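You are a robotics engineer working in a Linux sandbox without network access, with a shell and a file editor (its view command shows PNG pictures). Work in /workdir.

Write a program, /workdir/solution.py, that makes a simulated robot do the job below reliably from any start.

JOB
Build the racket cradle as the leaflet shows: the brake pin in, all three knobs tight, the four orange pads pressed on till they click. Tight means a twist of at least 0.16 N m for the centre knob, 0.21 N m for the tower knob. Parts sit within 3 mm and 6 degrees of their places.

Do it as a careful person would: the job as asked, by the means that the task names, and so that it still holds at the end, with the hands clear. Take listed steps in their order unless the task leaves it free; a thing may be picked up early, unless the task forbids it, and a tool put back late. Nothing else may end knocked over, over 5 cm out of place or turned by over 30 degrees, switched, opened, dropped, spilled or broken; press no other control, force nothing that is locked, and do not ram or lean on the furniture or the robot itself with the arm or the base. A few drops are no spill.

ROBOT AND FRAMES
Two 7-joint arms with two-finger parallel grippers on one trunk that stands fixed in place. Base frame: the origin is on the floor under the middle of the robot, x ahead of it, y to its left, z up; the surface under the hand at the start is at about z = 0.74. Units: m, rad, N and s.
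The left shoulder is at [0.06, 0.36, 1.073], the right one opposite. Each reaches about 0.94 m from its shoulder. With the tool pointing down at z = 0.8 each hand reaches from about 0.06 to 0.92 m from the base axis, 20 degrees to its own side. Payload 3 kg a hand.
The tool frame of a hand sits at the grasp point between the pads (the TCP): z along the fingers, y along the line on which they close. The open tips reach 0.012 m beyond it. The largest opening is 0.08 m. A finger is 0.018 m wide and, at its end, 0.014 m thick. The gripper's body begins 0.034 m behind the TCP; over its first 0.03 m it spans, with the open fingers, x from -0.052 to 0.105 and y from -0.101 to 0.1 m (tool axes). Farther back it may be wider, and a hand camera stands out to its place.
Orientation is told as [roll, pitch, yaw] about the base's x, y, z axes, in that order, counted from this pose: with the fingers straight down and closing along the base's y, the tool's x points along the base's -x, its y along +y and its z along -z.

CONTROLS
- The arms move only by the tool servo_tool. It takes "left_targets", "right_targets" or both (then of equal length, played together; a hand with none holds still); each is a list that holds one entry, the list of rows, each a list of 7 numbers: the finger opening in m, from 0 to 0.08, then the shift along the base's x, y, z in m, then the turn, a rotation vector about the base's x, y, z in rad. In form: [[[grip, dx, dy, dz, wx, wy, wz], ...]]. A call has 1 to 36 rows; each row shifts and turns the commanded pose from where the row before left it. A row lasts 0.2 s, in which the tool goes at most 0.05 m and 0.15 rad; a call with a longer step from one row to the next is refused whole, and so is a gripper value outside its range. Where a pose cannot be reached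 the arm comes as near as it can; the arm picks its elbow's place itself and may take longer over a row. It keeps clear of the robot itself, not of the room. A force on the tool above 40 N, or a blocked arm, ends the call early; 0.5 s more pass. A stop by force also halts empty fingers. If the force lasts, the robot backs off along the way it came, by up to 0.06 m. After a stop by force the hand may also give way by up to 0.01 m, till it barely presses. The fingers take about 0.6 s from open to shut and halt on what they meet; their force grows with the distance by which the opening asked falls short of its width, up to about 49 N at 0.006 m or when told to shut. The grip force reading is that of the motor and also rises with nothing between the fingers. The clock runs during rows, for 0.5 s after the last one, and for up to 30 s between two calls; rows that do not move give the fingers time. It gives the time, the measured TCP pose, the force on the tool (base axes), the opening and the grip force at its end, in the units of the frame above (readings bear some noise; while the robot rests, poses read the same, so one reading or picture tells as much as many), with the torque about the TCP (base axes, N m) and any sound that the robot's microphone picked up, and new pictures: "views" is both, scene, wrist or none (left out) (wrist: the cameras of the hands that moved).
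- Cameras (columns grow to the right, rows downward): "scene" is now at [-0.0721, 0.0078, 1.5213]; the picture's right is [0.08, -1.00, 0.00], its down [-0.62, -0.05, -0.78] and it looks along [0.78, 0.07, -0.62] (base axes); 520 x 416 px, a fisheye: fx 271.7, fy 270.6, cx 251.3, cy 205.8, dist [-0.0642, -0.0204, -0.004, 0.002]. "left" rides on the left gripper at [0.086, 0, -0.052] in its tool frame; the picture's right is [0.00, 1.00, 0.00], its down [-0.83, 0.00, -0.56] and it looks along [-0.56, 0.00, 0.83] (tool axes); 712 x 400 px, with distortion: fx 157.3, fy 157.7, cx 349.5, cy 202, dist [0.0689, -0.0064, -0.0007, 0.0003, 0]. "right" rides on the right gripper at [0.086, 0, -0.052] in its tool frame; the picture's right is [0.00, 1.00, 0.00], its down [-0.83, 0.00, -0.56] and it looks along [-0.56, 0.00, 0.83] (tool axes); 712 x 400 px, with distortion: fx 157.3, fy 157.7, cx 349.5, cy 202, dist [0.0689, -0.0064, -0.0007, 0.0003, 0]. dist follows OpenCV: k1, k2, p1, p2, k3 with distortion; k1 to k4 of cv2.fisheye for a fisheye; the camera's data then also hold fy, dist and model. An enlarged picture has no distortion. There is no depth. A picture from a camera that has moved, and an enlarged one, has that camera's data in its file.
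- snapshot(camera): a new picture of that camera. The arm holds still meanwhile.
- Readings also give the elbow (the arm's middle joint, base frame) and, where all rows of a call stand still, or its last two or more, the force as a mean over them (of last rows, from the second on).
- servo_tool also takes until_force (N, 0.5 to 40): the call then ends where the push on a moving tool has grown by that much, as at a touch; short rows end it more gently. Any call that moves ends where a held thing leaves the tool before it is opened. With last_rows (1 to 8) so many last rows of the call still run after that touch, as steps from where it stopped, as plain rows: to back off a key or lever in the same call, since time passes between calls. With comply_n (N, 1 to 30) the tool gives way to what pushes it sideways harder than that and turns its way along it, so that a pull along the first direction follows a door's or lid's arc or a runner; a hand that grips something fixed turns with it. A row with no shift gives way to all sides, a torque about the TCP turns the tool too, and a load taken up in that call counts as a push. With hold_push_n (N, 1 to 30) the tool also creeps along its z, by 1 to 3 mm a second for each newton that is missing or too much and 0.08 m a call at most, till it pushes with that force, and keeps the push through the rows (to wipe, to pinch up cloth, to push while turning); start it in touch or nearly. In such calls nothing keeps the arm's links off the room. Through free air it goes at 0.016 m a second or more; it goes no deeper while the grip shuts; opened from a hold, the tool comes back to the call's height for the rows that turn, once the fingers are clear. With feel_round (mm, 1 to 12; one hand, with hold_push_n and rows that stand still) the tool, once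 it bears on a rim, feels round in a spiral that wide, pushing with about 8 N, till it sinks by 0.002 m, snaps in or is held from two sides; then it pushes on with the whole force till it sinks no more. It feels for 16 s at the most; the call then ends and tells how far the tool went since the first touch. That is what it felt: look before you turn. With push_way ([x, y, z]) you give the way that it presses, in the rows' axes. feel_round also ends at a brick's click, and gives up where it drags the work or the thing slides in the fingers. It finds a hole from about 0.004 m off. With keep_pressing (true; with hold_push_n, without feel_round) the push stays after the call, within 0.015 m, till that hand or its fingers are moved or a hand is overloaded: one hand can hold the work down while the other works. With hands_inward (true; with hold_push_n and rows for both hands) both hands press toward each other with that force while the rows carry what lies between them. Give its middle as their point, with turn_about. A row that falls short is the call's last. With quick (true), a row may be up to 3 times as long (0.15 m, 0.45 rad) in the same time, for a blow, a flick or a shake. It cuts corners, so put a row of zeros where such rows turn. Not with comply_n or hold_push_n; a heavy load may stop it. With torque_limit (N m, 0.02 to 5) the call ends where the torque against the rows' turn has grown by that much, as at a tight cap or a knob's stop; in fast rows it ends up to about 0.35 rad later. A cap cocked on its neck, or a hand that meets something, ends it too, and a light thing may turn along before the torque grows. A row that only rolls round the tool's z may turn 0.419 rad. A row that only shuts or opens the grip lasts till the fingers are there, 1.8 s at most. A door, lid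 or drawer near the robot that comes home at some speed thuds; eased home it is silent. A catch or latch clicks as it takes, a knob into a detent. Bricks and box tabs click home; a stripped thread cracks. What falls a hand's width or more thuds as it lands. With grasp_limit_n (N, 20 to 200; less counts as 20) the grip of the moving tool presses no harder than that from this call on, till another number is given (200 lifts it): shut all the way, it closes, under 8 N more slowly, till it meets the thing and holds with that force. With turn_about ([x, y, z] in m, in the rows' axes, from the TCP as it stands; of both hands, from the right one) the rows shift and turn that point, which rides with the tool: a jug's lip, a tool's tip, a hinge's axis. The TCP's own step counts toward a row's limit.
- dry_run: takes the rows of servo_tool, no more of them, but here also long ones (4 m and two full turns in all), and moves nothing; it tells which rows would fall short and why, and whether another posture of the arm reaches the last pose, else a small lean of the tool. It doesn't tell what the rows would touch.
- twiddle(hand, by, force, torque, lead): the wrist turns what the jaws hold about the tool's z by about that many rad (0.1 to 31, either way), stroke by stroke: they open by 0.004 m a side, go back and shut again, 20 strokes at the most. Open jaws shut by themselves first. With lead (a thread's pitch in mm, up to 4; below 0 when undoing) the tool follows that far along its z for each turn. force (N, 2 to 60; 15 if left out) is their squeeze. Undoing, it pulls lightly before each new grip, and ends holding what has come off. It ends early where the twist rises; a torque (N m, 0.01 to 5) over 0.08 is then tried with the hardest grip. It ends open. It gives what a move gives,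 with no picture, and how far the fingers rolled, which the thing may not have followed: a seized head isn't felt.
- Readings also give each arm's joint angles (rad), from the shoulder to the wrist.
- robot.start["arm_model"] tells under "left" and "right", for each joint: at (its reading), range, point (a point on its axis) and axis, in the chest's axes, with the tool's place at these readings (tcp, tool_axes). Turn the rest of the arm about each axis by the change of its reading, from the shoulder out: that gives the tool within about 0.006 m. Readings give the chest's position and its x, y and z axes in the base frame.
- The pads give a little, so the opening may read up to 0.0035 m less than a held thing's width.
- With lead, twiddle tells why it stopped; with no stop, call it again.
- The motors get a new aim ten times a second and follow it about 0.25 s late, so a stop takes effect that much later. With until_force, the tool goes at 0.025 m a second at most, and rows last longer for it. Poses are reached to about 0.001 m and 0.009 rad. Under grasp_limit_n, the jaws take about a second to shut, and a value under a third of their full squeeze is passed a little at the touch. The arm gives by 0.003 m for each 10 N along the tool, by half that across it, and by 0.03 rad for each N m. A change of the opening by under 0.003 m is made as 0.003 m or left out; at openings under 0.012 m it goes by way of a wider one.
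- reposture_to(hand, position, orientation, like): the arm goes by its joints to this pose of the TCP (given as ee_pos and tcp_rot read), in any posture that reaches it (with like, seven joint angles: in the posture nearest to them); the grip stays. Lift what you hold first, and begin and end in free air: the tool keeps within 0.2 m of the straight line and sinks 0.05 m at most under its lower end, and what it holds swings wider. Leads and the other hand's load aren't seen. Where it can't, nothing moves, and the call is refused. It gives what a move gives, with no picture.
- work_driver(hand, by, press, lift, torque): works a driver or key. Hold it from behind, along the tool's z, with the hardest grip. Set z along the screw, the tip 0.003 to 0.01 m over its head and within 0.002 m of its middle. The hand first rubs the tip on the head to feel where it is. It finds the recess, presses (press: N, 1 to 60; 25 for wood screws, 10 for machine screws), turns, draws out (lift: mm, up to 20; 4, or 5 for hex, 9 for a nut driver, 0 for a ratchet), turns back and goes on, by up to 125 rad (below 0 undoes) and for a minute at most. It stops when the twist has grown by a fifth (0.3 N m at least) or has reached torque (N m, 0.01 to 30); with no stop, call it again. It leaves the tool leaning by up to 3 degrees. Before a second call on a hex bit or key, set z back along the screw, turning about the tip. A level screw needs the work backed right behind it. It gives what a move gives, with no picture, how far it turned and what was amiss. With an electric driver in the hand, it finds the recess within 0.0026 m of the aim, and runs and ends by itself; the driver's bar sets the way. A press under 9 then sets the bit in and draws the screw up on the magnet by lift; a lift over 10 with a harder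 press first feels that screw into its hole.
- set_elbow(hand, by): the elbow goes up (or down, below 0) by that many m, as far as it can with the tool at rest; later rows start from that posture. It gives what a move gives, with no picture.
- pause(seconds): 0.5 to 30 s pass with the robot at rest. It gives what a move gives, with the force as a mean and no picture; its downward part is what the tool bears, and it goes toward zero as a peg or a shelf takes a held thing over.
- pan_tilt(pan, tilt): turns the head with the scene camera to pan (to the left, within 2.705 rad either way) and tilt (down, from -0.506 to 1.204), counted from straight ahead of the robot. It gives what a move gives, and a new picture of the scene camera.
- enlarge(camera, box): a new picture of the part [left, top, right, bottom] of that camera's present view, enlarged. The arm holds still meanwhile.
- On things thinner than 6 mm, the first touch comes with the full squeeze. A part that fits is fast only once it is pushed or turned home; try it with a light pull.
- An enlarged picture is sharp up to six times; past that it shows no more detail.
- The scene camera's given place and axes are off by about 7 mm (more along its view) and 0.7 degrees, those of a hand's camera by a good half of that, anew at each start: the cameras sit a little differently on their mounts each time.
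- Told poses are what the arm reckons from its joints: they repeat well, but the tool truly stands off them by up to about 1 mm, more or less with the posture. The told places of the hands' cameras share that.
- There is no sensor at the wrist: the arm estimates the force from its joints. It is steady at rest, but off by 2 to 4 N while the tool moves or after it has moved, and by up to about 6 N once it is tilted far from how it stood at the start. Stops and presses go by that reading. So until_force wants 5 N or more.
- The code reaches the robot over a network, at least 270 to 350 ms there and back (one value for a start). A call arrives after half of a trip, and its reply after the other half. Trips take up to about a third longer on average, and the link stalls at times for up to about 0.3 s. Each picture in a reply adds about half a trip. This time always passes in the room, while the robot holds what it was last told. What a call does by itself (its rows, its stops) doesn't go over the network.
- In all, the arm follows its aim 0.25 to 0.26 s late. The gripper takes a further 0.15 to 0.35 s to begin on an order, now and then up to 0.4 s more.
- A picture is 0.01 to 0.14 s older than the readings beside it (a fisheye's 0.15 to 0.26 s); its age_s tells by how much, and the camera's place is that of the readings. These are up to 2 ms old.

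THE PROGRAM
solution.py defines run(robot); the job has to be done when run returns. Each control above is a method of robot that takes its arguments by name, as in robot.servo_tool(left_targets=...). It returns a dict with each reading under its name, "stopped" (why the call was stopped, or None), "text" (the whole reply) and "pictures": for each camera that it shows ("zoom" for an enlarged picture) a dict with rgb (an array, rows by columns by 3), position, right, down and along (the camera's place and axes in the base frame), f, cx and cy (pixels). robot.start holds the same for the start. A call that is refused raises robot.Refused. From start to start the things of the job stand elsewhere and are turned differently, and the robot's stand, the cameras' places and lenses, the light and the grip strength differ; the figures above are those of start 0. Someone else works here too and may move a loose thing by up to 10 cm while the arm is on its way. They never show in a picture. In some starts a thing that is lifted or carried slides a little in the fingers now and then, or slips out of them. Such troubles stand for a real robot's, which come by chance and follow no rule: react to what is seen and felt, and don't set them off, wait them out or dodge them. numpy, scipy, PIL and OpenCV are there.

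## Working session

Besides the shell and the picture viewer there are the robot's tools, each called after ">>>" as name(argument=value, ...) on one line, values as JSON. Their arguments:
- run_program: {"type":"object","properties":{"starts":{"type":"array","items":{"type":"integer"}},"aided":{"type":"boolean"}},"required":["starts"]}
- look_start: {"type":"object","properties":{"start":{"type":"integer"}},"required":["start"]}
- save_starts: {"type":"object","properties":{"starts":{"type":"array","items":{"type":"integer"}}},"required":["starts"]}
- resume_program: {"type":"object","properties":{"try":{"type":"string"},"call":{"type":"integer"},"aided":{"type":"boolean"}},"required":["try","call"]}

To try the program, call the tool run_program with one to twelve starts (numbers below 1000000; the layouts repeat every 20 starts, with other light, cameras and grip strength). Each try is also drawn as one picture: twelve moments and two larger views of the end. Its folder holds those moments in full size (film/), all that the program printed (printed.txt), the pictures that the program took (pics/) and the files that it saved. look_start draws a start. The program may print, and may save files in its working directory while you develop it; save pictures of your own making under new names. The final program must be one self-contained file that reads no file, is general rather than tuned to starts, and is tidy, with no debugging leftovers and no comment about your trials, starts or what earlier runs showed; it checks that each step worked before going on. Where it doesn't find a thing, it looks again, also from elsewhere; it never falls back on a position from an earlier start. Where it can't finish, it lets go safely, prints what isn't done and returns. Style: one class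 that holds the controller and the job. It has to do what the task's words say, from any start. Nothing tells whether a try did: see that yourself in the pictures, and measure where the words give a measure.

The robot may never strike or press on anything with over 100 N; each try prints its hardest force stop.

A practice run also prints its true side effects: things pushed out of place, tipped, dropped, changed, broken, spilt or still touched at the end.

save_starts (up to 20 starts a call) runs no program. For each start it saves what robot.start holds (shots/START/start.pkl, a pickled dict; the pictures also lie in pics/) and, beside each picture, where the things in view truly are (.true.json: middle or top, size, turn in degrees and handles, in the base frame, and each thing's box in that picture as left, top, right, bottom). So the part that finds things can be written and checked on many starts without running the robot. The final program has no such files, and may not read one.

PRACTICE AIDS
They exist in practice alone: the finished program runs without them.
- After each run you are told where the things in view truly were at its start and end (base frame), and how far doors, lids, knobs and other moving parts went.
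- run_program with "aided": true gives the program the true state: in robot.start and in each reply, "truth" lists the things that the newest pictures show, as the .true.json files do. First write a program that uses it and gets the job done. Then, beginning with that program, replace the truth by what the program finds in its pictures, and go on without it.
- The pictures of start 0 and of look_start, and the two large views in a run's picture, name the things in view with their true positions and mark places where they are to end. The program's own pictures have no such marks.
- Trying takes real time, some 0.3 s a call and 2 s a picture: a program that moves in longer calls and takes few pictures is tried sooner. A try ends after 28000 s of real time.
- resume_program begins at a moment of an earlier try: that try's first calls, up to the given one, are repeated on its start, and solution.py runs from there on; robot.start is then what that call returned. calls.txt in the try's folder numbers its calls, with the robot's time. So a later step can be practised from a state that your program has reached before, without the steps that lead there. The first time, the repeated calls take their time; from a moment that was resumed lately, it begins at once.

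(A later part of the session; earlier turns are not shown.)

```bash
cd /workdir; cat src/e_reach.py
```

```text
# ----------------------------------------------------------------------------- reach and clearance

CELL = 2.0
MAP_CORNER = np.array([-300.0, -900.0])
MAP_SIZE = (800, 950)
BLOCKED = 3000.0


def arm_chain(model, start):
    chest = frame(np.array(start['chest position']) * 1000, np.array(start['chest axes']).T)
    axes = unit(np.array(model['axis']) @ chest[:3, :3].T)
    skew = np.cross(np.eye(3), axes[:, None])
    tool = frame(np.array(model['tcp']) * 1000, Rotation.from_matrix(np.array(model['tool_axes']).T).as_matrix())
    return Record(zero=np.array(model['at']), limits=np.array(model['range']), axes=axes, skew=skew,
                  square=skew @ skew, points=apply(chest, np.array(model['point']) * 1000), tool=chest @ tool)


def forward(chain, joints):
    """The tool's pose, and a point on each joint's axis with its direction."""
    angles = (joints - chain.zero)[:, None, None]
    turns = np.eye(3) + np.sin(angles) * chain.skew + (1 - np.cos(angles)) * chain.square
    matrix, shift, points, axes = np.eye(3), np.zeros(3), np.zeros((7, 3)), np.zeros((7, 3))
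    for i in range(7):
        points[i], axes[i] = matrix @ chain.points[i] + shift, matrix @ chain.axes[i]
        matrix = matrix @ turns[i]
        shift = points[i] - matrix @ chain.points[i]
    return frame(shift, matrix) @ chain.tool, points, axes


def posture_of(chain, joints):
    tool, points, axes = forward(chain, joints)
    return Record(joints=joints, tool=tool, points=points, axes=axes)


def solve(chain, joints, pose, spare, free=np.ones(7)):
    """The posture that reaches a pose with the least motion of the free joints, or None if it is near a limit."""
    for _ in range(12):
        posture = posture_of(chain, joints)
        turn = pose[:3, :3] @ posture.tool[:3, :3].T
        miss = np.r_[(pose - posture.tool)[:3, 3] / 1000, (turn - turn.T)[[2, 0, 1], [1, 2, 0]] / 2]
        if np.abs(miss).max() < 1e-3:
            room = np.ptp(chain.limits, axis=1) / 2 - np.abs(joints - chain.limits.mean(1))
            return posture if min(room.min(), joints[3] - 0.55) > spare else None
        slopes = np.hstack([cross(posture.axes, posture.tool[:3, 3] - posture.points) / 1000, posture.axes]) * free[:, None]
        step = slopes @ np.linalg.solve(slopes.T @ slopes + 1e-4 * np.eye(6), miss)
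        joints = joints + step / max(1, np.abs(step).max() / 0.5)
    return None


def elbow_up(chain, pose, spare=0.12):
    """The posture that reaches a pose with the elbow straight above the line from shoulder to wrist, or None."""
    way = pose[:3, 3] - 207 * pose[:3, 2] - chain.points[1]
    bearing, middle = np.arctan2(way[1], way[0]), chain.limits[6].mean()
    roll = (np.arctan2(-pose[0, 1], pose[1, 1]) - bearing) * np.sign(chain.axes[6, 2])
    roll = (roll - middle + np.pi) % (2 * np.pi) - np.pi + middle
    guess = np.array([bearing * np.sign(chain.axes[0, 2]), 0.2, 0, 2, 0, 1, roll])
    return solve(chain, guess, pose, spare, np.arange(7) != 2)


def follow(chain, joints, poses):
    """The postures in which the arm goes through the poses by itself, or None if it can't."""
    postures = []
    for pose in poses:
        postures.append(solve(chain, postures[-1].joints if postures else joints, pose, 0.02))
        if not postures[-1]:
            return None
    return postures


def poses_between(start, end, step=48.0, turn=0.145):
    shift, spin = (end - start)[:3, 3], rotvec(end[:3, :3] @ start[:3, :3].T)
    count = max(1, int(np.ceil(max(norm(shift) / step, norm(spin) / turn))))
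    return [frame(start[:3, 3] + share * shift, rot(*share * spin) @ start[:3, :3])
            for share in np.arange(1, count + 1) / count]


def raised(pose, level):
    return shifted(pose, max(0, level - pose[2, 3]) * UP)


def tool_axes(yaw, tilt=0.0):
    """The tool turned about the vertical; a positive tilt lowers its camera and lifts its fingers."""
    return rot(0, 0, yaw) @ rot(0, -tilt, 0) @ FINGERS_DOWN


def slant(tools):
    return np.arccos(np.clip(-tools[..., 2, 2], -1, 1))


def stretch(chain, tools):
    """The distance from the shoulder to the wrist."""
    to_flange = tools[..., :3, 3] - 207 * tools[..., :3, 2] - chain.points[1]
    along = (to_flange * tools[..., :3, 2]).sum(-1)
    return np.hypot(along, np.sqrt(np.maximum(norm(to_flange) ** 2 - along ** 2, 0)) - 88)


def box_points(x, y, z, pitch=7.0):
    """Points all over the faces of a box."""
    low, high = np.transpose([x, y, z])
    ticks = [np.linspace(a, b, int(np.ceil((b - a) / pitch)) + 1) for a, b in zip(low, high)]
    points = np.stack(np.meshgrid(*ticks), -1).reshape(-1, 3)
    return points[((points == low) | (points == high)).any(1)]


PALM = np.vstack([box_points((-21, 21), (-102, 102), (-43, -36)), box_points((-31, 31), (-102, 102), (-100, -58), 11),
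                  box_points((-54, -34), (-19, 19), (-84, -45), 10), box_points((30, 90), (-10, 10), (-80, -60), 10),
                  box_points((76, 108), (-14, 14), (-76, -45), 9), box_points((-45, 45), (-45, 45), (-170, -105), 22)])
FINGER = np.vstack([box_points((-9, 9), (0, 14.2), (-7, 9), 5), box_points((-4, 4), (0, 14.2), (9, 12), 5),
                    box_points((-10, 10), (6, 20.5), (-17, -16), 5), box_points((-10.5, 10.5), (9, 26.5), (-26, -25), 6)])
HAND_CORNERS = np.vstack([box_points((-31, 31), (-102, 102), (-100, -36), 110), box_points((80, 108), (-14, 14), (-76, -45), 40)])
BALL = 62 * np.vstack([np.c_[circle(np.cos(dip), count=12), np.full(12, -np.sin(dip))] for dip in (0, 0.6, 1.2)])


def hand_points(*openings):
    return np.vstack([PALM] + [(FINGER + (0, opening / 2, 0)) * (1, side, 1) for opening in openings for side in (-1, 1)])


def link_points(posture):
    """Points on the underside and the flanks of the arm, from the wrist to the elbow."""
    upper_arm, elbow, wrist, flange = posture.points[[2, 3, 5, 6]]
    middles = [flange, upper_arm] + [wrist + share * (elbow - wrist) for share in (0, 0.25, 0.5, 0.75, 1)]
    return (np.array(middles)[:, None] + BALL).reshape(-1, 3)


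def height_map(things):
    """The height of the highest surface over each cell of the table."""
    ground = np.full(MAP_SIZE, TABLE, np.float32)
    for thing in things:
        for solid in thing.shape.solids:
            corners = apply(thing.pose, solid.corners)
            cells = np.clip((corners[:, :2] - MAP_CORNER) / CELL, 0, np.array(MAP_SIZE) - 2)
            low, high = cells.min(0).astype(int), cells.max(0).astype(int) + 2
            mask = cv2.fillConvexPoly(np.zeros(high - low, np.uint8),
                                      cv2.convexHull(((cells - low)[:, ::-1] * 8).astype(np.int32)), 1, cv2.LINE_8, 3)
            spots = (np.argwhere(mask) + low) * CELL + MAP_CORNER - thing.pose[:2, 3]
            normals = solid.normals @ thing.pose[:3, :3].T
            roof = normals[:, 2] > 0.2
            tops = thing.pose[2, 3] + ((solid.offsets[roof] - spots @ normals[roof, :2].T) / normals[roof, 2]).min(1)
            window = ground[low[0]:high[0], low[1]:high[1]]
            window[mask > 0] = np.maximum(window[mask > 0], np.minimum(tops, corners[:, 2].max()))
    return ground


def widened(ground, margin):
    size = 2 * round(margin / CELL) + 1
    return cv2.dilate(ground, np.ones((size, size), np.uint8))


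def under(ground, points):
    cells = np.clip(np.rint((points[:, :2] - MAP_CORNER) / CELL).astype(int), 0, np.array(MAP_SIZE) - 1)
    return ground[cells[:, 0], cells[:, 1]]


def overlap(ground, points):
    """How far the points would have to rise to be clear of everything under them."""
    return float((under(ground, points) - points[:, 2]).max())


def alike(one, other):
    """Tells whether two poses are turned much the same way, and stand about above one another."""
    return norm((one - other)[:2, 3]) < 30 and np.abs(one - other)[:3, :3].max() < 0.25


# ---------------------------------------------------------------------------------- grips and seats

X, Y, Z = np.eye(3)

# The leaflet's steps in their order: the part, the number of the step whose part carries it, and its seat on that.
STEPS = [('base', None, None), ('ring', 0, frame(40 * Z)), ('bar', 0, frame(49 * Z)), ('pin', 0, frame((55, 0, 22))),
         ('centre knob', 0, frame(61 * Z))]
STEPS += [(kind, 2, frame(axes=rot(0, 0, yaw)) @ frame((x, 0, z)))
          for kind, x, z in (('block', 149, 12), ('arm', 160, 62), ('support', 160, 72), ('tower knob', 160, 84))
          for yaw in (0, HALF_TURN)]
STEPS += [('pad', arm, frame((-66.4, y, 40.6))) for arm in (7, 8) for y in (-88.5, 88.5)]

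# Where a part can be held, best first: the point, the line on which the fingers close (None: any diameter), the width.
HOLDS = {'ring': [((0, 0, 4.5), None, 46)],
         'bar': [((0, 0, 6), Y, 45), ((-25, 0, 6), Y, 45), ((25, 0, 6), Y, 45)],
         'pin': [((0, 0, z), None, 18) for z in (49, 53, 44)] + [((0, 0, z), None, 8) for z in (24, 16)],
         'centre knob': [((0, 0, 12), None, 38)],
         'tower knob': [((0, 0, 12), None, 32)],
         'block': [((0, 0, z), axis, width) for z in (47, 25, 3) for axis, width in ((Y, 32), (X, 46))]
         + [((0, 0, 25), Z, 50)],
         'arm': [((-10, 0, 5), X, 48), ((3, 0, 5), Y, 40)],
         'support': [((-10, 0, 6), Y, 26), ((0, 0, 6), Y, 26), ((-50, 0, 42), Y, 17), ((-20.5, 0, 6), X, 69),
                     ((-20.5, 0, 12), X, 69), ((-11, 0, 6), Z, 12)],
         'pad': [((0, 0, 16), None, 24), ((0, 0, 20), None, 24)]}
# Further holds that only serve to move a part about on the table.
SPARE_HOLDS = {'pin': [((0, 0, 28.5), Z, 57), ((0, 0, 8), None, 8)], 'pad': [((0, 0, 13.5), Z, 27)],
               'arm': [((-66.4, side * 88.5, 28), None, 12) for side in (-1, 1)], 'ring': [((0, 0, 4.5), Z, 9)],
               'centre knob': [((0, 0, 9), Z, 18)], 'tower knob': [((0, 0, 9), Z, 18)]}
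ROD_HOLDS = [((side * 149.5, 0, 70), X, 29) for side in (-1, 1)]

# Heights above its seat: where a part meets its rod, below which it is surely on, where it stops short of the seat
# until it is screwed or pressed on; and how much sooner than that it may be let go, to slide down by itself.
FITS = {kind: Record(entry=entry, on=on, short=short, slack=slack) for kind, (entry, on, short, slack) in {
    'ring': (39, 14, 0, 3), 'bar': (30, 6, 0, 1), 'pin': (39, 19, 0, 15), 'centre knob': (18, 12, 6, 3),
    'block': (89, 25, 0, 14), 'arm': (39, 15, 0, 4), 'support': (29, 8.5, 0, 6), 'tower knob': (17, 12.5, 7, 3),
    'pad': (15.5, 11, 3, 3)}.items()}
# Where the fingertips press a part home, and how wide they stand open to straddle its rods.
PRESSES = {'ring': ((0, 0, 9), 25), 'bar': ((0, 0, 12), 25), 'pin': ((0, 0, 57), 0), 'block': ((0, 0, 50), 17),
           'arm': ((-11, 0, 10), 17), 'support': ((-11, 0, 12), 17), 'pad': ((0, 0, 27), 0)}
# These overhang the block, and may tip forward on their rods until the tower knob clamps them.
TIPPING = ('arm', 'support')
KNOBS = ('centre knob', 'tower knob')
SOFT = ('pad',)
CEILING = TABLE + 106  # A hand passes under the cradle's arms if it stays below this.


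def is_round(kind):
    return HOLDS[kind][0][1] is None


def likenesses(kind):
    """The turns that leave a part looking the same."""
    count = 24 if is_round(kind) else 2 if kind in ('bar', 'block') else 1
    turns = [frame(axes=rot(0, 0, 2 * np.pi * i / count)) for i in range(count)]
    if kind in ('ring', 'block'):
        turns += [turned(turn, (HALF_TURN, 0, 0), SHAPES[kind].middle) for turn in turns]
    return np.array(turns)


def all_holds(kind):
    return HOLDS[kind] + SPARE_HOLDS.get(kind, [])


def grips_of(part, holds, ground):
    """The tool poses in which the hand has room to take the part from above, each with a cost."""
    own = height_map([part])
    maps = [(extra, gap, np.maximum(widened(ground, margin), widened(own, 2)), widened(ground, margin))
            for extra, gap, margin in ((0, 7, 5), (0.6, 5, 2), (1.6, 3.2, 2))]
    grips = []
    for rank, (point, axis, width) in enumerate(holds):
        if axis is not None:
            lines = [part.pose[:3, :3] @ axis]
        elif 0.25 < lean(part.pose) < HALF_TURN - 0.25:
            lines = [unit(cross(part.pose[:3, 2], UP))]
        else:
            lines = [part.pose[:3, :3] @ rot(0, 0, np.pi * i / 12) @ X for i in range(12)]
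        hands = {gap: (hand_points(min(80, width + 2 * gap)), hand_points(width)[len(PALM):]) for _, gap, *_ in maps}
        for line in [side * line for line in lines if abs(line[2]) < 0.3 for side in (-1, 1)]:
            down = unit(line * line[2] - UP)
            square = np.arctan2(cross(down, -part.pose[:3, 2]) @ line, -down @ part.pose[:3, 2])
            for tilt in (square if abs(square) < 0.8 else 0, *np.outer((-1, 1), (0.2, 0.4, 0.55, 0.7, 0.82)).ravel()):
                along = rot(*tilt * line) @ down
                tool = frame(apply(part.pose, point), np.column_stack([cross(line, along), line, along]))
                for extra, gap, with_part, without in maps:
                    opened, shut = hands[gap]
                    rise = max(0, 1.2 + max(overlap(with_part, apply(tool, opened)), overlap(without, apply(tool, shut))))
                    if rise < 9.6:
                        grips.append(Record(tool=shifted(tool, rise * UP), width=width, point=np.array(point, float),
                                            opening=min(80, width + 2 * gap), detour=np.zeros(3),
                                            cost=0.25 * rank + extra + 0.04 * rise + 1.5 * abs(tilt)))
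                        break
    return grips


def sidelong_grips(part, things):
    """Grips under the cradle's arms: the hand comes down a detour away, and goes in and out nearly on the level."""
    overhangs = [thing for thing in things if thing.carrier and thing.pose[2, 3] > CEILING]
    low = height_map([thing for thing in things if not any(thing is other for other in overhangs)])
    floor, roof, grips = widened(low, 2), widened(height_map(things), 5), []
    for grip in grips_of(part, all_holds(part.kind), low) if overhangs else []:
        hand, skin = apply(grip.tool, hand_points(grip.opening, grip.width)), apply(part.pose, part.shape.skin) + 2 * UP
        back = unit((-grip.tool[:3, 2] + 0.01 * grip.tool[:3, 0]) * (1, 1, 0))
        for length, turn in itertools.product((40, 80, 130), (0, 0.7, -0.7)):
            detour = length * rot(0, 0, turn) @ back + 0.1 * length * UP
            points = np.vstack([hand, skin])
            path = (points + share * detour for share in np.linspace(0, 1, length // 8))
            if overlap(roof, points + detour) < -1.5 and all(
                    (step[:, 2] > np.where(step[:, 2] < CEILING, under(floor, step), under(roof, step))).all() for step in path):
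                grips.append(copied(grip, detour=detour, cost=grip.cost + length / 100))
                break
    return grips
```

```bash
cd /workdir; sed -n 1,520p src/f_job.py
```

```text
# ---------------------------------------------------------------------------------- the controller

HOMES = {'left': frame((330, 445, 1120), tool_axes(-QUARTER_TURN)), 'right': frame((300, -580, 1120), FINGERS_DOWN)}
SURE = 0.4
LONGEST_STRETCH = 714.0
LAMP = np.array([-488.0, -181.0])  # The lamp's pole, from the table's near left corner.
TIGHT = 0.4
STROKE = 2.0
PITCH = 1.0


class CradleBuilder:
    """Holds what is known of the table, moves the arms and builds the cradle.

    A step that goes wrong raises RuntimeError; it is then tried afresh from a new look.
    """

    def __init__(self, robot):
        self.robot = robot
        self.readings = dict(robot.start)
        self.things = []
        self.bounds = np.array([(150, -900), (FAR, 900)])
        self.left, self.right = self.hands = [self.new_hand(name) for name in HOMES]
        self.busy = None
        self.base = None
        self.cradle = []
        self.lost_at = None
        self.clicks = 0
        self.doubts = []

    def new_hand(self, name):
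        start = self.robot.start
        hand = Record(name=name, chain=arm_chain(start['arm_model'][name], start), opening=80.0, held=None, grasp=None,
                      held_width=0.0, bias=np.zeros(3), source=None, room=80.0, mount=np.eye(4), tint=TABLE_TINT,
                      home=HOMES[name], barred=[], entry=None)
        picture = start['pictures'][name]
        hand.camera = inverse(self.tool(hand)) @ view_of(picture, np.eye(4)).told
        hand.lens = Record(f=picture['f'], axis=np.array([picture['cx'], picture['cy']]), bend=picture['dist'][:2],
                           size=np.array(picture['rgb'].shape[1::-1]))
        return hand

    # Readings and plain moves

    def call(self, control, **arguments):
        reply = getattr(self.robot, control)(**arguments)
        self.readings.update(reply)
        self.clicks += any(sound in str(reply.get('heard')) for sound in ('snap', 'click'))
        return reply

    def tool(self, hand):
        axes = Rotation.from_euler('xyz', self.readings[f'{hand.name}_tcp_rot']).as_matrix() @ FINGERS_DOWN
        return frame(np.array(self.readings[f'{hand.name}_ee_pos']) * 1000, axes)

    def joints(self, hand):
        return np.array(self.readings[f'{hand.name}_joint angles'])

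    def width(self, hand):
        return self.readings[f'{hand.name}_gripper_width'] * 1000

    def play(self, hand, poses, **options):
        """Moves the tool through the poses, one to a row, and returns the last reply."""
        poses = [self.tool(hand), *poses]
        rows = [np.r_[hand.opening / 1000, (b - a)[:3, 3] / 1000, rotvec(b[:3, :3] @ a[:3, :3].T)].tolist()
                for a, b in zip(poses, poses[1:])]
        for first in range(0, len(rows), 36):
            reply = self.call('servo_tool', **{f'{hand.name}_targets': [rows[first:first + 36]]}, **options)
            self.check_hold(hand, reply)
            if reply['stopped']:
                break
        return reply

    def move(self, hand, goal, step=20.0):
        """Moves straight through free air, unless the hand is as good as there."""
        miss = goal - self.tool(hand)
        if norm(miss[:3, 3]) > 2.5 or np.abs(miss[:3, :3]).max() > 0.02:
            self.arrive(hand, goal, self.play(hand, poses_between(self.tool(hand), goal, step)))

    def swing_to(self, hand, goal, joints):
        """Goes to the goal by the joints, and ends with the elbow up; tells whether the robot agreed to."""
        angles = Rotation.from_matrix(goal[:3, :3] @ FINGERS_DOWN).as_euler('xyz')
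        try:
            reply = self.call('reposture_to', hand=hand.name, position=(goal[:3, 3] / 1000).tolist(),
                              orientation=angles.tolist(), like=joints.tolist())
        except self.robot.Refused:
            return False
        self.check_hold(hand, reply)
        self.arrive(hand, goal, reply)
        return True

    def arrive(self, hand, goal, reply):
        if reply['stopped'] or norm((goal - self.tool(hand))[:3, 3]) > 15:
            hand.barred.append(goal)
            raise RuntimeError(f'the {hand.name} arm stopped: {reply["stopped"] or "it fell short"}')

    def feel_down(self, hand, goal, force=7.0, step=4.0):
        """Moves toward the goal until something is met, and tells how far above it the tool stopped."""
        self.play(hand, poses_between(self.tool(hand), goal, step=step), until_force=force)
        return self.tool(hand)[2, 3] - goal[2, 3]

    def withdraw(self, hand):
        """Takes a hand that has reached under the cradle's arms out again the way it came."""
        if hand.entry is not None:
            self.play(hand, poses_between(self.tool(hand), hand.entry, 4), until_force=20)
            hand.entry = None

    def lift(self, hand, by):
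        self.withdraw(hand)
        self.move(hand, shifted(self.tool(hand), by * UP), step=12)

    def draw_up(self, hand, by):
        """Lifts the held part gently; tells whether it came free."""
        self.withdraw(hand)
        poses = poses_between(self.tool(hand), shifted(self.tool(hand), by * UP), step=3)
        return not self.play(hand, poses, until_force=14)['stopped']

    def jaws(self, hand, opening, **options):
        hand.opening = float(opening)
        self.play(hand, [self.tool(hand)], **options)

    def check_hold(self, hand, reply):
        """If the part has left the fingers, notes where it has to be looked for."""
        if hand.held and (self.width(hand) < hand.held_width - 6 or 'left the tool' in (reply['stopped'] or '')):
            part, hand.held = hand.held, None
            self.lost_at = self.tool(hand)[:3, 3]
            self.jaws(hand, hand.room)
            raise RuntimeError(f'the {part.kind} slipped out of the fingers')

    # Ways through the room

    def ground(self, margin, heights=None):
        """The heights that a hand has to stay above."""
        return widened(height_map(self.things) if heights is None else heights, margin)

    def has_room(self, hand, posture, ground):
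        """Tells whether the arm keeps off the table's things, the wall, the lamp, both shoulders and the other hand's home."""
        links = link_points(posture)
        points = np.vstack([links, apply(posture.tool, HAND_CORNERS)])
        (x, y, z), corner = points.T, self.bounds.diagonal()
        taken = (y > corner[1] - 20) | (norm(points[:, :2] - corner - LAMP) < 45)
        for other in self.hands:
            taken |= (norm((points - other.chain.points[1])[:, :2]) < (105 if other is hand else 160)) & (z < 1150)
        taken |= (z > 1085) & (x < 450) & (y < -450 if hand is self.left else y > 365)
        return not taken.any() and overlap(ground, links) < 10

    def reaches(self, hand, tool, ground):
        """Tells whether the arm has room for a pose, and has not already failed to get to one like it."""
        posture = not any(alike(tool, pose) for pose in hand.barred) and elbow_up(hand.chain, tool)
        return bool(posture) and self.has_room(hand, posture, ground)

    def outline_points(self, hand):
        if hand.held:
            return np.vstack([hand_points(self.width(hand)), apply(hand.grasp, hand.held.shape.skin)])
        return hand_points(self.width(hand), hand.opening)

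    def legs(self, hand, stops, ground):
        """The postures from stop to stop, or None.

        The first and the last leg are straight; those between go by the joints where the elbow would drift outward.
        """
        legs, joints = [], self.joints(hand)
        for index, (start, stop) in enumerate(zip([self.tool(hand), *stops], stops)):
            postures = follow(hand.chain, joints, poses_between(start, stop, 50, 0.25))
            clear = straight = postures and (index == 0 or all(self.has_room(hand, posture, ground) for posture in postures))
            by_joints = 0 < index < len(stops) - 1 and not (clear and abs(postures[-1].joints[2]) < 0.35)
            if by_joints:
                end = elbow_up(hand.chain, stop, 0.08)
                count = end and int(np.abs(end.joints - joints).max() / 0.04) + 2
                postures = end and [posture_of(hand.chain, between) for between in np.linspace(joints, end.joints, count)]
                clear = end and all(self.has_room(hand, posture, ground) for posture in postures[count // 4::3])
            if not clear:
                return None
            joints = postures[-1].joints
            legs.append(Record(stop=stop, postures=postures, by_joints=by_joints, straight=straight))
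        return legs

    def route(self, hand, goal):
        """The lowest way to the goal, or None: up, then across and round in some order, then down."""
        a, b, points, ground = self.tool(hand), goal, self.outline_points(hand), self.ground(10)
        middle = (a[:3, 3] + b[:3, 3]) / 4 + np.r_[hand.chain.points[1, :2] + (450, 0), min(a[2, 3], b[2, 3])] / 2
        ways = [[a, b], [a, frame(b[:3, 3], a[:3, :3]), b], [a, frame(a[:3, 3], b[:3, :3]), b],
                [a, frame(middle, a[:3, :3]), frame(middle, b[:3, :3]), b], [a, frame(middle, FINGERS_DOWN), b]]
        levels = [8 + max(pose[2, 3] + overlap(ground, apply(pose, points)) for p, q in zip([a, *way], way)
                          for pose in poses_between(p, q, 12, 0.1)) for way in ways]
        for extra, index in itertools.product((0, 70), np.argsort(levels + 25 * np.arange(len(ways)))):
            level = levels[index] + extra
            for _ in range(4):
                legs = self.legs(hand, [raised(stop, level) for stop in ways[index]] + [goal], ground)
                if not legs:
                    break
                lack = max([overlap(ground, apply(posture.tool, points)) + 8
                            for leg in legs if leg.by_joints for posture in leg.postures], default=0)
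                if lack < 1:
                    return legs
                level = max(level, min(a[2, 3], b[2, 3])) + lack + 4
        return None

    def travel(self, hand, goal):
        """Takes the hand, and what it holds, over everything on the table to the goal."""
        if self.busy not in (None, hand):
            self.park(self.busy)
        self.busy = hand
        self.withdraw(hand)
        for leg in self.route(hand, goal) or [None]:
            if leg and leg.by_joints and self.swing_to(hand, leg.stop, leg.postures[-1].joints):
                continue
            if not (leg and leg.straight):
                hand.barred.append(goal)
                raise RuntimeError(f'the {hand.name} arm finds no way')
            self.move(hand, leg.stop, 25 if leg.stop is goal or hand.held else 48)
        if not hand.held and abs(self.width(hand) - hand.opening) > 2.5:
            self.jaws(hand, hand.opening)

    def park(self, hand):
        self.busy = hand
        self.travel(hand, hand.home)
        self.busy = None

    # Looking

    def picture(self, hand, point=None, radius=None):
        """An enlarged picture of the ball around a point, or of all that the hand's camera sees."""
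        lens, tool = hand.lens, self.tool(hand)
        middle, half = lens.size / 2, lens.size / 2
        if point is not None:
            local = apply(inverse(tool @ hand.camera @ hand.mount), point + radius * np.r_[np.eye(3)[:2], -np.eye(3)[:2],
                                                                                           [0.5 * UP, -0.5 * UP]])
            flat = np.clip(local[:, :2] / np.maximum(local[:, 2:], 5), -2, 2)
            square = np.minimum(norm(flat) ** 2, 5)[:, None]
            pixels = flat * (1 + lens.bend[0] * square + lens.bend[1] * square ** 2) * lens.f + lens.axis
            pixels = np.clip(pixels, 0, lens.size)
            half = half * np.clip((np.ptp(pixels, axis=0) / lens.size).max(), 1 / 6, 1)
            middle = np.clip((pixels.min(0) + pixels.max(0)) / 2, half, lens.size - half)
        corners = [round(float(edge)) for edge in (*(middle - half), *(middle + half))]
        view = view_of(self.call('enlarge', camera=hand.name, box=corners)['pictures']['zoom'], hand.mount)
        view.masks = colour_masks(view, hand.tint)
        view.screens = [Record(kind='hand', shape=hand_shape(self.width(hand)), pose=tool)]
        if hand.held:
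            hand.held.pose = tool @ hand.grasp
            view.screens.append(hand.held)
        return view

    def look(self, hand, point, offset, radius):
        """Takes a picture of the ball around a point; with the other hand if this one is empty and can't get there."""
        for viewer in [hand] if hand.held else sorted(self.hands, key=lambda other: other is not hand):
            tool = self.viewpoint(viewer, point, offset, radius)
            if tool is not None:
                self.travel(viewer, tool)
                return self.picture(viewer, point, radius)
        raise RuntimeError(f'the {hand.name} hand finds no place to look from')

    def viewpoint(self, hand, point, offset, radius):
        """The tool's pose that brings its camera as near to the offset from a point as the arm allows, or None."""
        ground, points, now = self.ground(10), self.outline_points(hand), self.tool(hand)
        inward = unit((hand.chain.points[1] + (400, 0, 0) - point) * (1, 1, 0))
        yaws = np.r_[np.arctan2(-now[1, 0], -now[0, 0]), np.arange(-12, 12) * np.pi / 12]
        options = []
        for yaw, tilt, back in itertools.product(yaws, (0, 0.3, -0.3), (0, 50, 110, 180, 260)):
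            axes, eye = tool_axes(yaw, tilt), point + offset + back * inward
            tool = frame(eye - axes @ hand.camera[:3, 3], axes)
            across, down, along = (point - eye) @ axes @ hand.camera[:3, :3]
            high = np.arctan2(down, along) - np.arctan2(radius, norm(point - eye)) * 0.75
            if abs(across) < along and down < 0.15 * along and stretch(hand.chain, tool) < LONGEST_STRETCH:
                turn = np.arccos(np.clip((np.trace(now[:3, :3].T @ axes) - 1) / 2, -1, 1))
                cost = 0.3 * turn + 2 * abs(tilt) + back / 50 + 8 * max(0, -0.9 - high) + self.effort(hand, tool)
                options.append((cost, tool))
        best = (np.inf, None)
        for cost, tool in sorted(options, key=lambda option: option[0])[:150]:
            rise = max(0, 12 + overlap(ground, apply(tool, points))) if cost < best[0] else BLOCKED
            if rise < 250 and cost + rise / 60 < best[0] and self.reaches(hand, shifted(tool, rise * UP), ground):
                best = (cost + rise / 60, shifted(tool, rise * UP))
        return best[1]

    def hand_near(self, point):
        return min(self.hands, key=lambda hand: norm((point - hand.chain.points[1])[:2]) - 120 * (hand is self.busy))

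    def of(self, kind):
        return [thing for thing in self.things if thing.kind == kind]

    def loose(self, kind=None):
        return [thing for thing in self.things if thing.kind in PARTS and not thing.carrier and kind in (None, thing.kind)]

    def without(self, *gone):
        return [thing for thing in self.things if not any(thing is other for other in gone)]
< truncated lines 284-288 >
...           others = self.without(thing)
            if shown_share(view, thing, others) > 0.75:
                trials = [copied(thing), copied(thing)]
                slide(view, trials[1], 10, others)
                for trial in trials:
                    refine([view], trial, [4, 4, 0.4, 0.003, 0.003, 0.1], reaches_for(view, trial, 2.5), others)
                best = max(trials, key=lambda trial: rate([view], trial, others))
                thing.score, thing.pose = best.score, best.pose if best.score > SURE else thing.pose
        for least, kind in itertools.product((0.62, SURE), PARTS):
            doubtful = [thing for thing in self.loose(kind) if thing.score < SURE]
            if len(self.of(kind)) - len(doubtful) < SHAPES[kind].count and (kind in wanted or least > SURE):
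                known = self.without(*(thing for thing in self.loose() if thing.score < SURE))
                self.things += detect(view, kind, known, self.bounds + [[-20], [20]], least)
                ranked = sorted(self.loose(kind), key=lambda thing: thing.score)
                self.things = self.without(*ranked[:max(0, len(self.of(kind)) - SHAPES[kind].count)])

    def overlook(self, point, offset=(-70, 0, 390), wanted=PARTS):
        view = self.look(self.hand_near(point), np.r_[point[:2], TABLE + 10], np.array(offset), 215)
        self.notice(view, wanted)
        return view

    def search(self, kind):
        """Looks for the missing parts of a kind, where one was lost and on the trays; for the last one, everywhere."""
        middle = centre(self.base)
        places = [self.lost_at] + [centre(tray) for tray in self.things if tray.kind in TRAYS]
        places += [middle + (x, y, 0) for y in (0, -280, 280, -560, 520) for x in (-60, 220)]
        looks = itertools.product([(-70, 0, 340), (0, 110, 260), (0, -110, 260)], places)
        for index, (offset, place) in enumerate([*looks, (None, None)]):
            doubtful = sum(thing.score < SURE for thing in self.loose(kind))
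            if len(self.of(kind)) - doubtful == SHAPES[kind].count or index > 2 and len(self.loose(kind)) > doubtful:
                return
            if offset and (place[:2] > self.bounds[0] - 50).all() and (place[:2] < self.bounds[1]).all():
                self.overlook(place, offset, [kind])
        raise LookupError(f'no {kind} is to be seen on the table')

    def inspect(self, hand, part):
        """Measures a loose part in two close views and returns it, or the one of its kind that now lies there."""
        kind, radius, point = part.kind, part.shape.radius, centre(part)
        height = max(150, 1.3 * radius + 40) * UP
        lying = 0.8 < lean(part.pose) < 2.4
        side = 75 * unit(part.pose[:3, 2] * (1, 1, 0)) if lying else 45 * unit(self.tool(hand)[:3, 1] * (1, 1, 0))
        views = [self.look(hand, point, height + side, radius + 60)]
        self.notice(views[0], [kind])
        others = self.without(part, *(thing for thing in self.loose(kind) if norm(centre(thing) - point) < 20))
        slide(views[0], part, 10, others)
        views.append(self.look(hand, point, height - side, radius + 60))
        around = point[:2] + [[-radius - 15], [radius + 15]]
        rivals = [part] + [rival for view in views for rival in detect(view, kind, others, around, 0.25)]
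        best = max(rivals, key=lambda rival: settle(views, rival, others))
        if best.score < 0.3:
            self.things, self.lost_at = others, point
            self.notice(views[1], [kind])
            raise RuntimeError(f'the {kind} is not where it was')
        if kind == 'pad':
            find_hole_end(views, best)
            settle(views, best, others, 1.5)
        best.pose, best.score = grounded(best, others), max(best.score, SURE + 0.05)
        self.things = others + [best]
        return best

    def survey(self):
        """Finds the table, what stands on it and the parts, and calibrates both cameras."""
        views = []
        for hand, place in ((self.right, (400, -300, 1110)), (self.left, (400, 200, 1110))):
            self.travel(hand, frame(place, FINGERS_DOWN))
            views.append(self.picture(hand))
        self.base = self.find_fixture('base', views, self.bounds)
        self.cradle.append(self.base)
        self.lost_at = middle = centre(self.base)
        self.bounds = table_bounds(views, self.base)
        for hand, view in zip((self.right, self.left), views):
            hand.tint = table_tint(view, self.bounds + [[20], [-20]])
            view.masks = colour_masks(view, hand.tint)
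        trays = [self.find_fixture(kind, views, np.where(keep, self.bounds, middle[1]))
                 for kind, keep in zip(TRAYS, ([[1, 0], [1, 1]], [[1, 1], [1, 0]]))]
        self.find_rear()
        for hand, tray in zip(self.hands, trays):
            self.calibrate(hand, tray)
        self.find_rear()

    def find_rear(self):
        """Finds the bar and the leaflet behind the base; if the leaflet doesn't show, all room behind the bar is shunned."""
        middle, others, bars, leaflets = centre(self.base), self.without(*self.of('bar'), *self.of('leaflet')), [], []
        bounds = np.array([(middle[0] + 130, self.bounds[0, 1]), self.bounds[1]])
        for hand, side in ((self.left, 0), (self.right, -60), (self.left, 160), (self.right, -220)):
            view = self.look(hand, middle + (150, 0, -30), np.array([-150, side, 400]), 330)
            bars = detect(view, 'bar', others, self.bounds, SURE)[:1] or bars
            leaflets += find_leaflet(view, others + bars, bounds) if bars else []
            if any(leaflet.score > 0.88 for leaflet in leaflets):
                break
        behind = thing_of('leaflet', frame(bars[0].pose[:3, 3] + 85 * X if bars else self.base.pose[:3, 3] + 280 * X))
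        self.things = others + bars + [max(leaflets + [behind], key=lambda leaflet: leaflet.score)]

    def find_fixture(self, kind, views, bounds):
        """Takes the best match in the views; while there is none, looks from further places."""
        views = list(views)
        for place in [(560, 100, 1110), (560, -250, 1110), (560, 380, 1110), None]:
            found = [thing for view in views for thing in detect(view, kind, self.without(*self.of(kind)), bounds, 0.35)]
            if found:
                self.things.append(max(found, key=lambda thing: thing.score))
                return self.things[-1]
            if place:
                hand = self.hand_near(np.array(place))
                self.travel(hand, frame(place, FINGERS_DOWN))
                views = [self.picture(hand)]
        raise LookupError(f'the {kind} is not to be seen')

    def calibrate(self, hand, tray):
        """Finds how the camera sits on the hand from the parts on a tray, seen with the hand turned several ways."""
        wanted = [kind for kind in PARTS if (kind in ('arm', 'support')) == (hand is self.left) and kind != 'bar']
        first = self.look(hand, centre(tray), np.array([-70, 0, 390]), 215)
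        hand.tint = table_tint(first, self.bounds + [[20], [-20]])
        first.masks = colour_masks(first, hand.tint)
        settle([first], tray, self.things, 10)
        self.notice(first, wanted)
        marks = [thing for thing in self.loose() if thing.kind in wanted and thing.score > 0.5 and lean(thing.pose) < 0.1]
        for mark in marks:
            mark.pose = resting(mark.shape, rot(0, 0, heading(mark.pose)), centre(mark), self.things)
        middle, ground, views = np.r_[min(centre(tray)[0], 720), centre(tray)[1], TABLE], self.ground(10), [first]
        for x, y, yaw in ((-60, 0, -1.7), (-25, -45, 0), (85, 45, 0), (0, 0, 1.7), (-70, 0, 1.9)):
            pose = frame(middle + (x, y, 160), tool_axes(yaw))
            if self.reaches(hand, pose, ground):
                self.travel(hand, pose)
                views.append(self.picture(hand, middle, 135))
        sightings = [sighting(view, mark, self.things) for view in views for mark in marks]
        hand.mount = fit_mount([seen for seen in sightings if seen], marks, hand.mount)
        first.pose = first.told @ hand.mount
        settle([first], tray, self.things, 8)
        self.notice(first, wanted)

    # Planning

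    def plan(self, part, seats, slack, others=None, grips=None):
        """The cheapest way for one hand to take the part to one of the seats, or None.

        The hand may let go up to slack mm above the seat where it has no room further down.
        """
        heights = height_map(self.without(part) if others is None else others)
        grips = grips_of(part, HOLDS[part.kind], heights) if grips is None else grips
        if not grips:
            return None
        takes = np.array([grip.tool for grip in grips])
        puts = seats[None] @ (inverse(part.pose) @ takes)[:, None]
        awkward = np.array([[grip.cost] for grip in grips]) + 0.6 * slant(puts) ** 2 + 2 * np.maximum(-puts[..., 2, 0] - 0.3, 0)
        costs = np.array([awkward + self.effort(hand, puts) + self.effort(hand, takes)[:, None] + 0.2 * (hand is not self.busy)
                          for hand in self.hands])
        grounds = [self.ground(margin, heights) for margin in (5, 2)]
        known = {}

        def room(side, tool, grip, least):
            """How far the hand must stay above the pose, and what that costs; None if it can't get there."""
            key = side, grip.opening, grip.width, least, (np.round(tool, 2) + 0).tobytes()
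            if key not in known:
                points = apply(tool, hand_points(grip.opening, grip.width))
                rises = [max(0, 1.2 + overlap(ground, points)) for ground in grounds]
                cost, rise = min((0.6 * index + 0.08 * rise + BLOCKED * (rise > least), rise) for index, rise in enumerate(rises))
                fits = cost < BLOCKED and all(self.reaches(self.hands[side], shifted(tool, up * UP), grounds[0])
                                              for up in (rise, 70))
                known[key] = (cost, rise) if fits else None
            return known[key]

        best = None
        for index in np.argsort(costs, axis=None)[:4000]:
            side, which, seat = np.unravel_index(index, costs.shape)
            cost, grip = costs[side, which, seat], grips[which]
            if cost > (best.cost - 0.05 if best else BLOCKED) or len(known) > 500:
                break
            end = room(side, puts[which, seat], grip, slack)
            if end and (not best or cost + end[0] < best.cost) and room(side, shifted(grip.tool, grip.detour), grip, 2):
                best = Record(cost=cost + end[0], hand=self.hands[side], grip=grip, seat=seats[seat], early=end[1])
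        return best

    @staticmethod
    def effort(hand, tools):
        """A cost for poses far out or with the camera turned away from the shoulder; huge where out of reach."""
        reach = stretch(hand.chain, tools)
        facing = (unit((hand.chain.points[1] - tools[..., :3, 3])[..., :2]) * unit(tools[..., :2, 0])).sum(-1)
        barred = (reach > LONGEST_STRETCH) | (slant(tools) > 1.65)
        return np.maximum(reach - 660, 0) / 60 + 0.15 * np.arccos(np.clip(facing, -1, 1)) + 2 * BLOCKED * barred

    def in_reach(self, grips):
        ground = self.ground(5)
        return [grip for grip in grips if any(self.effort(hand, grip.tool) < BLOCKED and self.reaches(hand, grip.tool, ground)
                                              for hand in self.hands)]

    def free_places(self, part, axes, shunned=None):
        """Poses with these axes in which the part lies level and clear, on a tray or between the two.

        Those come first that are near the part, roomy, within both arms' reach and out of the cradle's way.
        """
        others = self.without(part)
        heights = height_map(others)
        high, low = widened(heights, 12), -widened(-heights, 6)
        left, right = (centre(self.of(kind)[0]) for kind in TRAYS)
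        spots = np.stack(np.meshgrid(np.arange(self.bounds[0, 0] + 50, 860, 20), np.arange(right[1] - 80, left[1] + 81, 20),
                                     TABLE), -1).reshape(-1, 3)
        x, y, _ = spots.T
        spots = spots[((x < left[0] + 150) | (y < left[1] - 150)) & ((x < right[0] + 150) | (y > right[1] + 150))]
        reach = np.array([norm((spots - hand.chain.points[1])[:, :2]) for hand in self.hands])
        outside = (np.abs(apply(inverse(self.base.pose), spots)[:, :2]) - (260, 170)).max(1)
        crowding = sum(np.clip(under(widened(heights, room), spots) - TABLE - 12, 0, 50) for room in (40, 70, 100))
        costs = (norm(spots - centre(part)) + 3 * np.maximum(reach.max(0) - 740, 0) + 5 * np.maximum(340 - reach.min(0), 0)
                 + 2 * crowding + (1 if shunned is None else 6) * np.maximum(-outside, 0))
        footprint, chosen = (part.shape.skin - part.shape.middle) @ axes.T, []
        for spot in spots[np.argsort(costs)]:
            points = spot + footprint
            if (all(norm((spot - centre(other))[:2]) > 60 for other in chosen) and points[:, 0].min() > self.bounds[0, 0] + 30
                    and under(high, points).max() < min(under(low, points).min() + 1, TABLE + 10)
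                    and (shunned is None or norm(spot - shunned) > 120 + part.shape.radius)):
                chosen.append(copied(part, pose=resting(part.shape, axes, spot, others)))
                if len(chosen) == 8:
                    break
        return [other.pose for other in chosen]

    def stopover(self, part, onward, shunned=None):
        """A plan that puts the part down on the table, or None; onward gives the cost of going on from there."""
        shape, others = part.shape, self.without(part)
        grips = self.in_reach(grips_of(part, all_holds(part.kind), height_map(others)))
        grips = grips or self.in_reach(sidelong_grips(part, others))
        roll = rot(0, 0, np.arctan2(*part.pose[2, :2]) if is_round(part.kind) and 0.25 < lean(part.pose) < 2.9 else 0)
        turns, found = likenesses(part.kind)[:, :3, :3], []
        rests = [(rest, period) for rest, period in shape.rests if part.kind != 'pin' or abs(rest[2, 2]) < 0.01]
        for rest, period in rests if grips else []:
            ranks = [enumerate(self.free_places(part, rot(0, 0, yaw) @ rest, shunned))
                     for yaw in np.arange(0, max(period, 0.1), np.pi / 6)]
            for rank, place in sorted(itertools.chain(*ranks), key=lambda ranked: ranked[0]):
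                there = copied(part, pose=place)
                for tips in [] if alike(place, part.pose) else ([(0, 0, 0)], 0.27 * np.r_[np.eye(3)[:2], -np.eye(3)[:2]]):
                    places = [resting(shape, place[:3, :3] @ rot(*tip) @ roll @ turn, centre(there), others)
                              for tip in tips for turn in turns]
                    plan = self.plan(part, np.array(places), 5, grips=grips)
                    if plan:
                        found += [(cost + plan.cost + 0.2 * rank + 0.3 * len(tips), plan)
```

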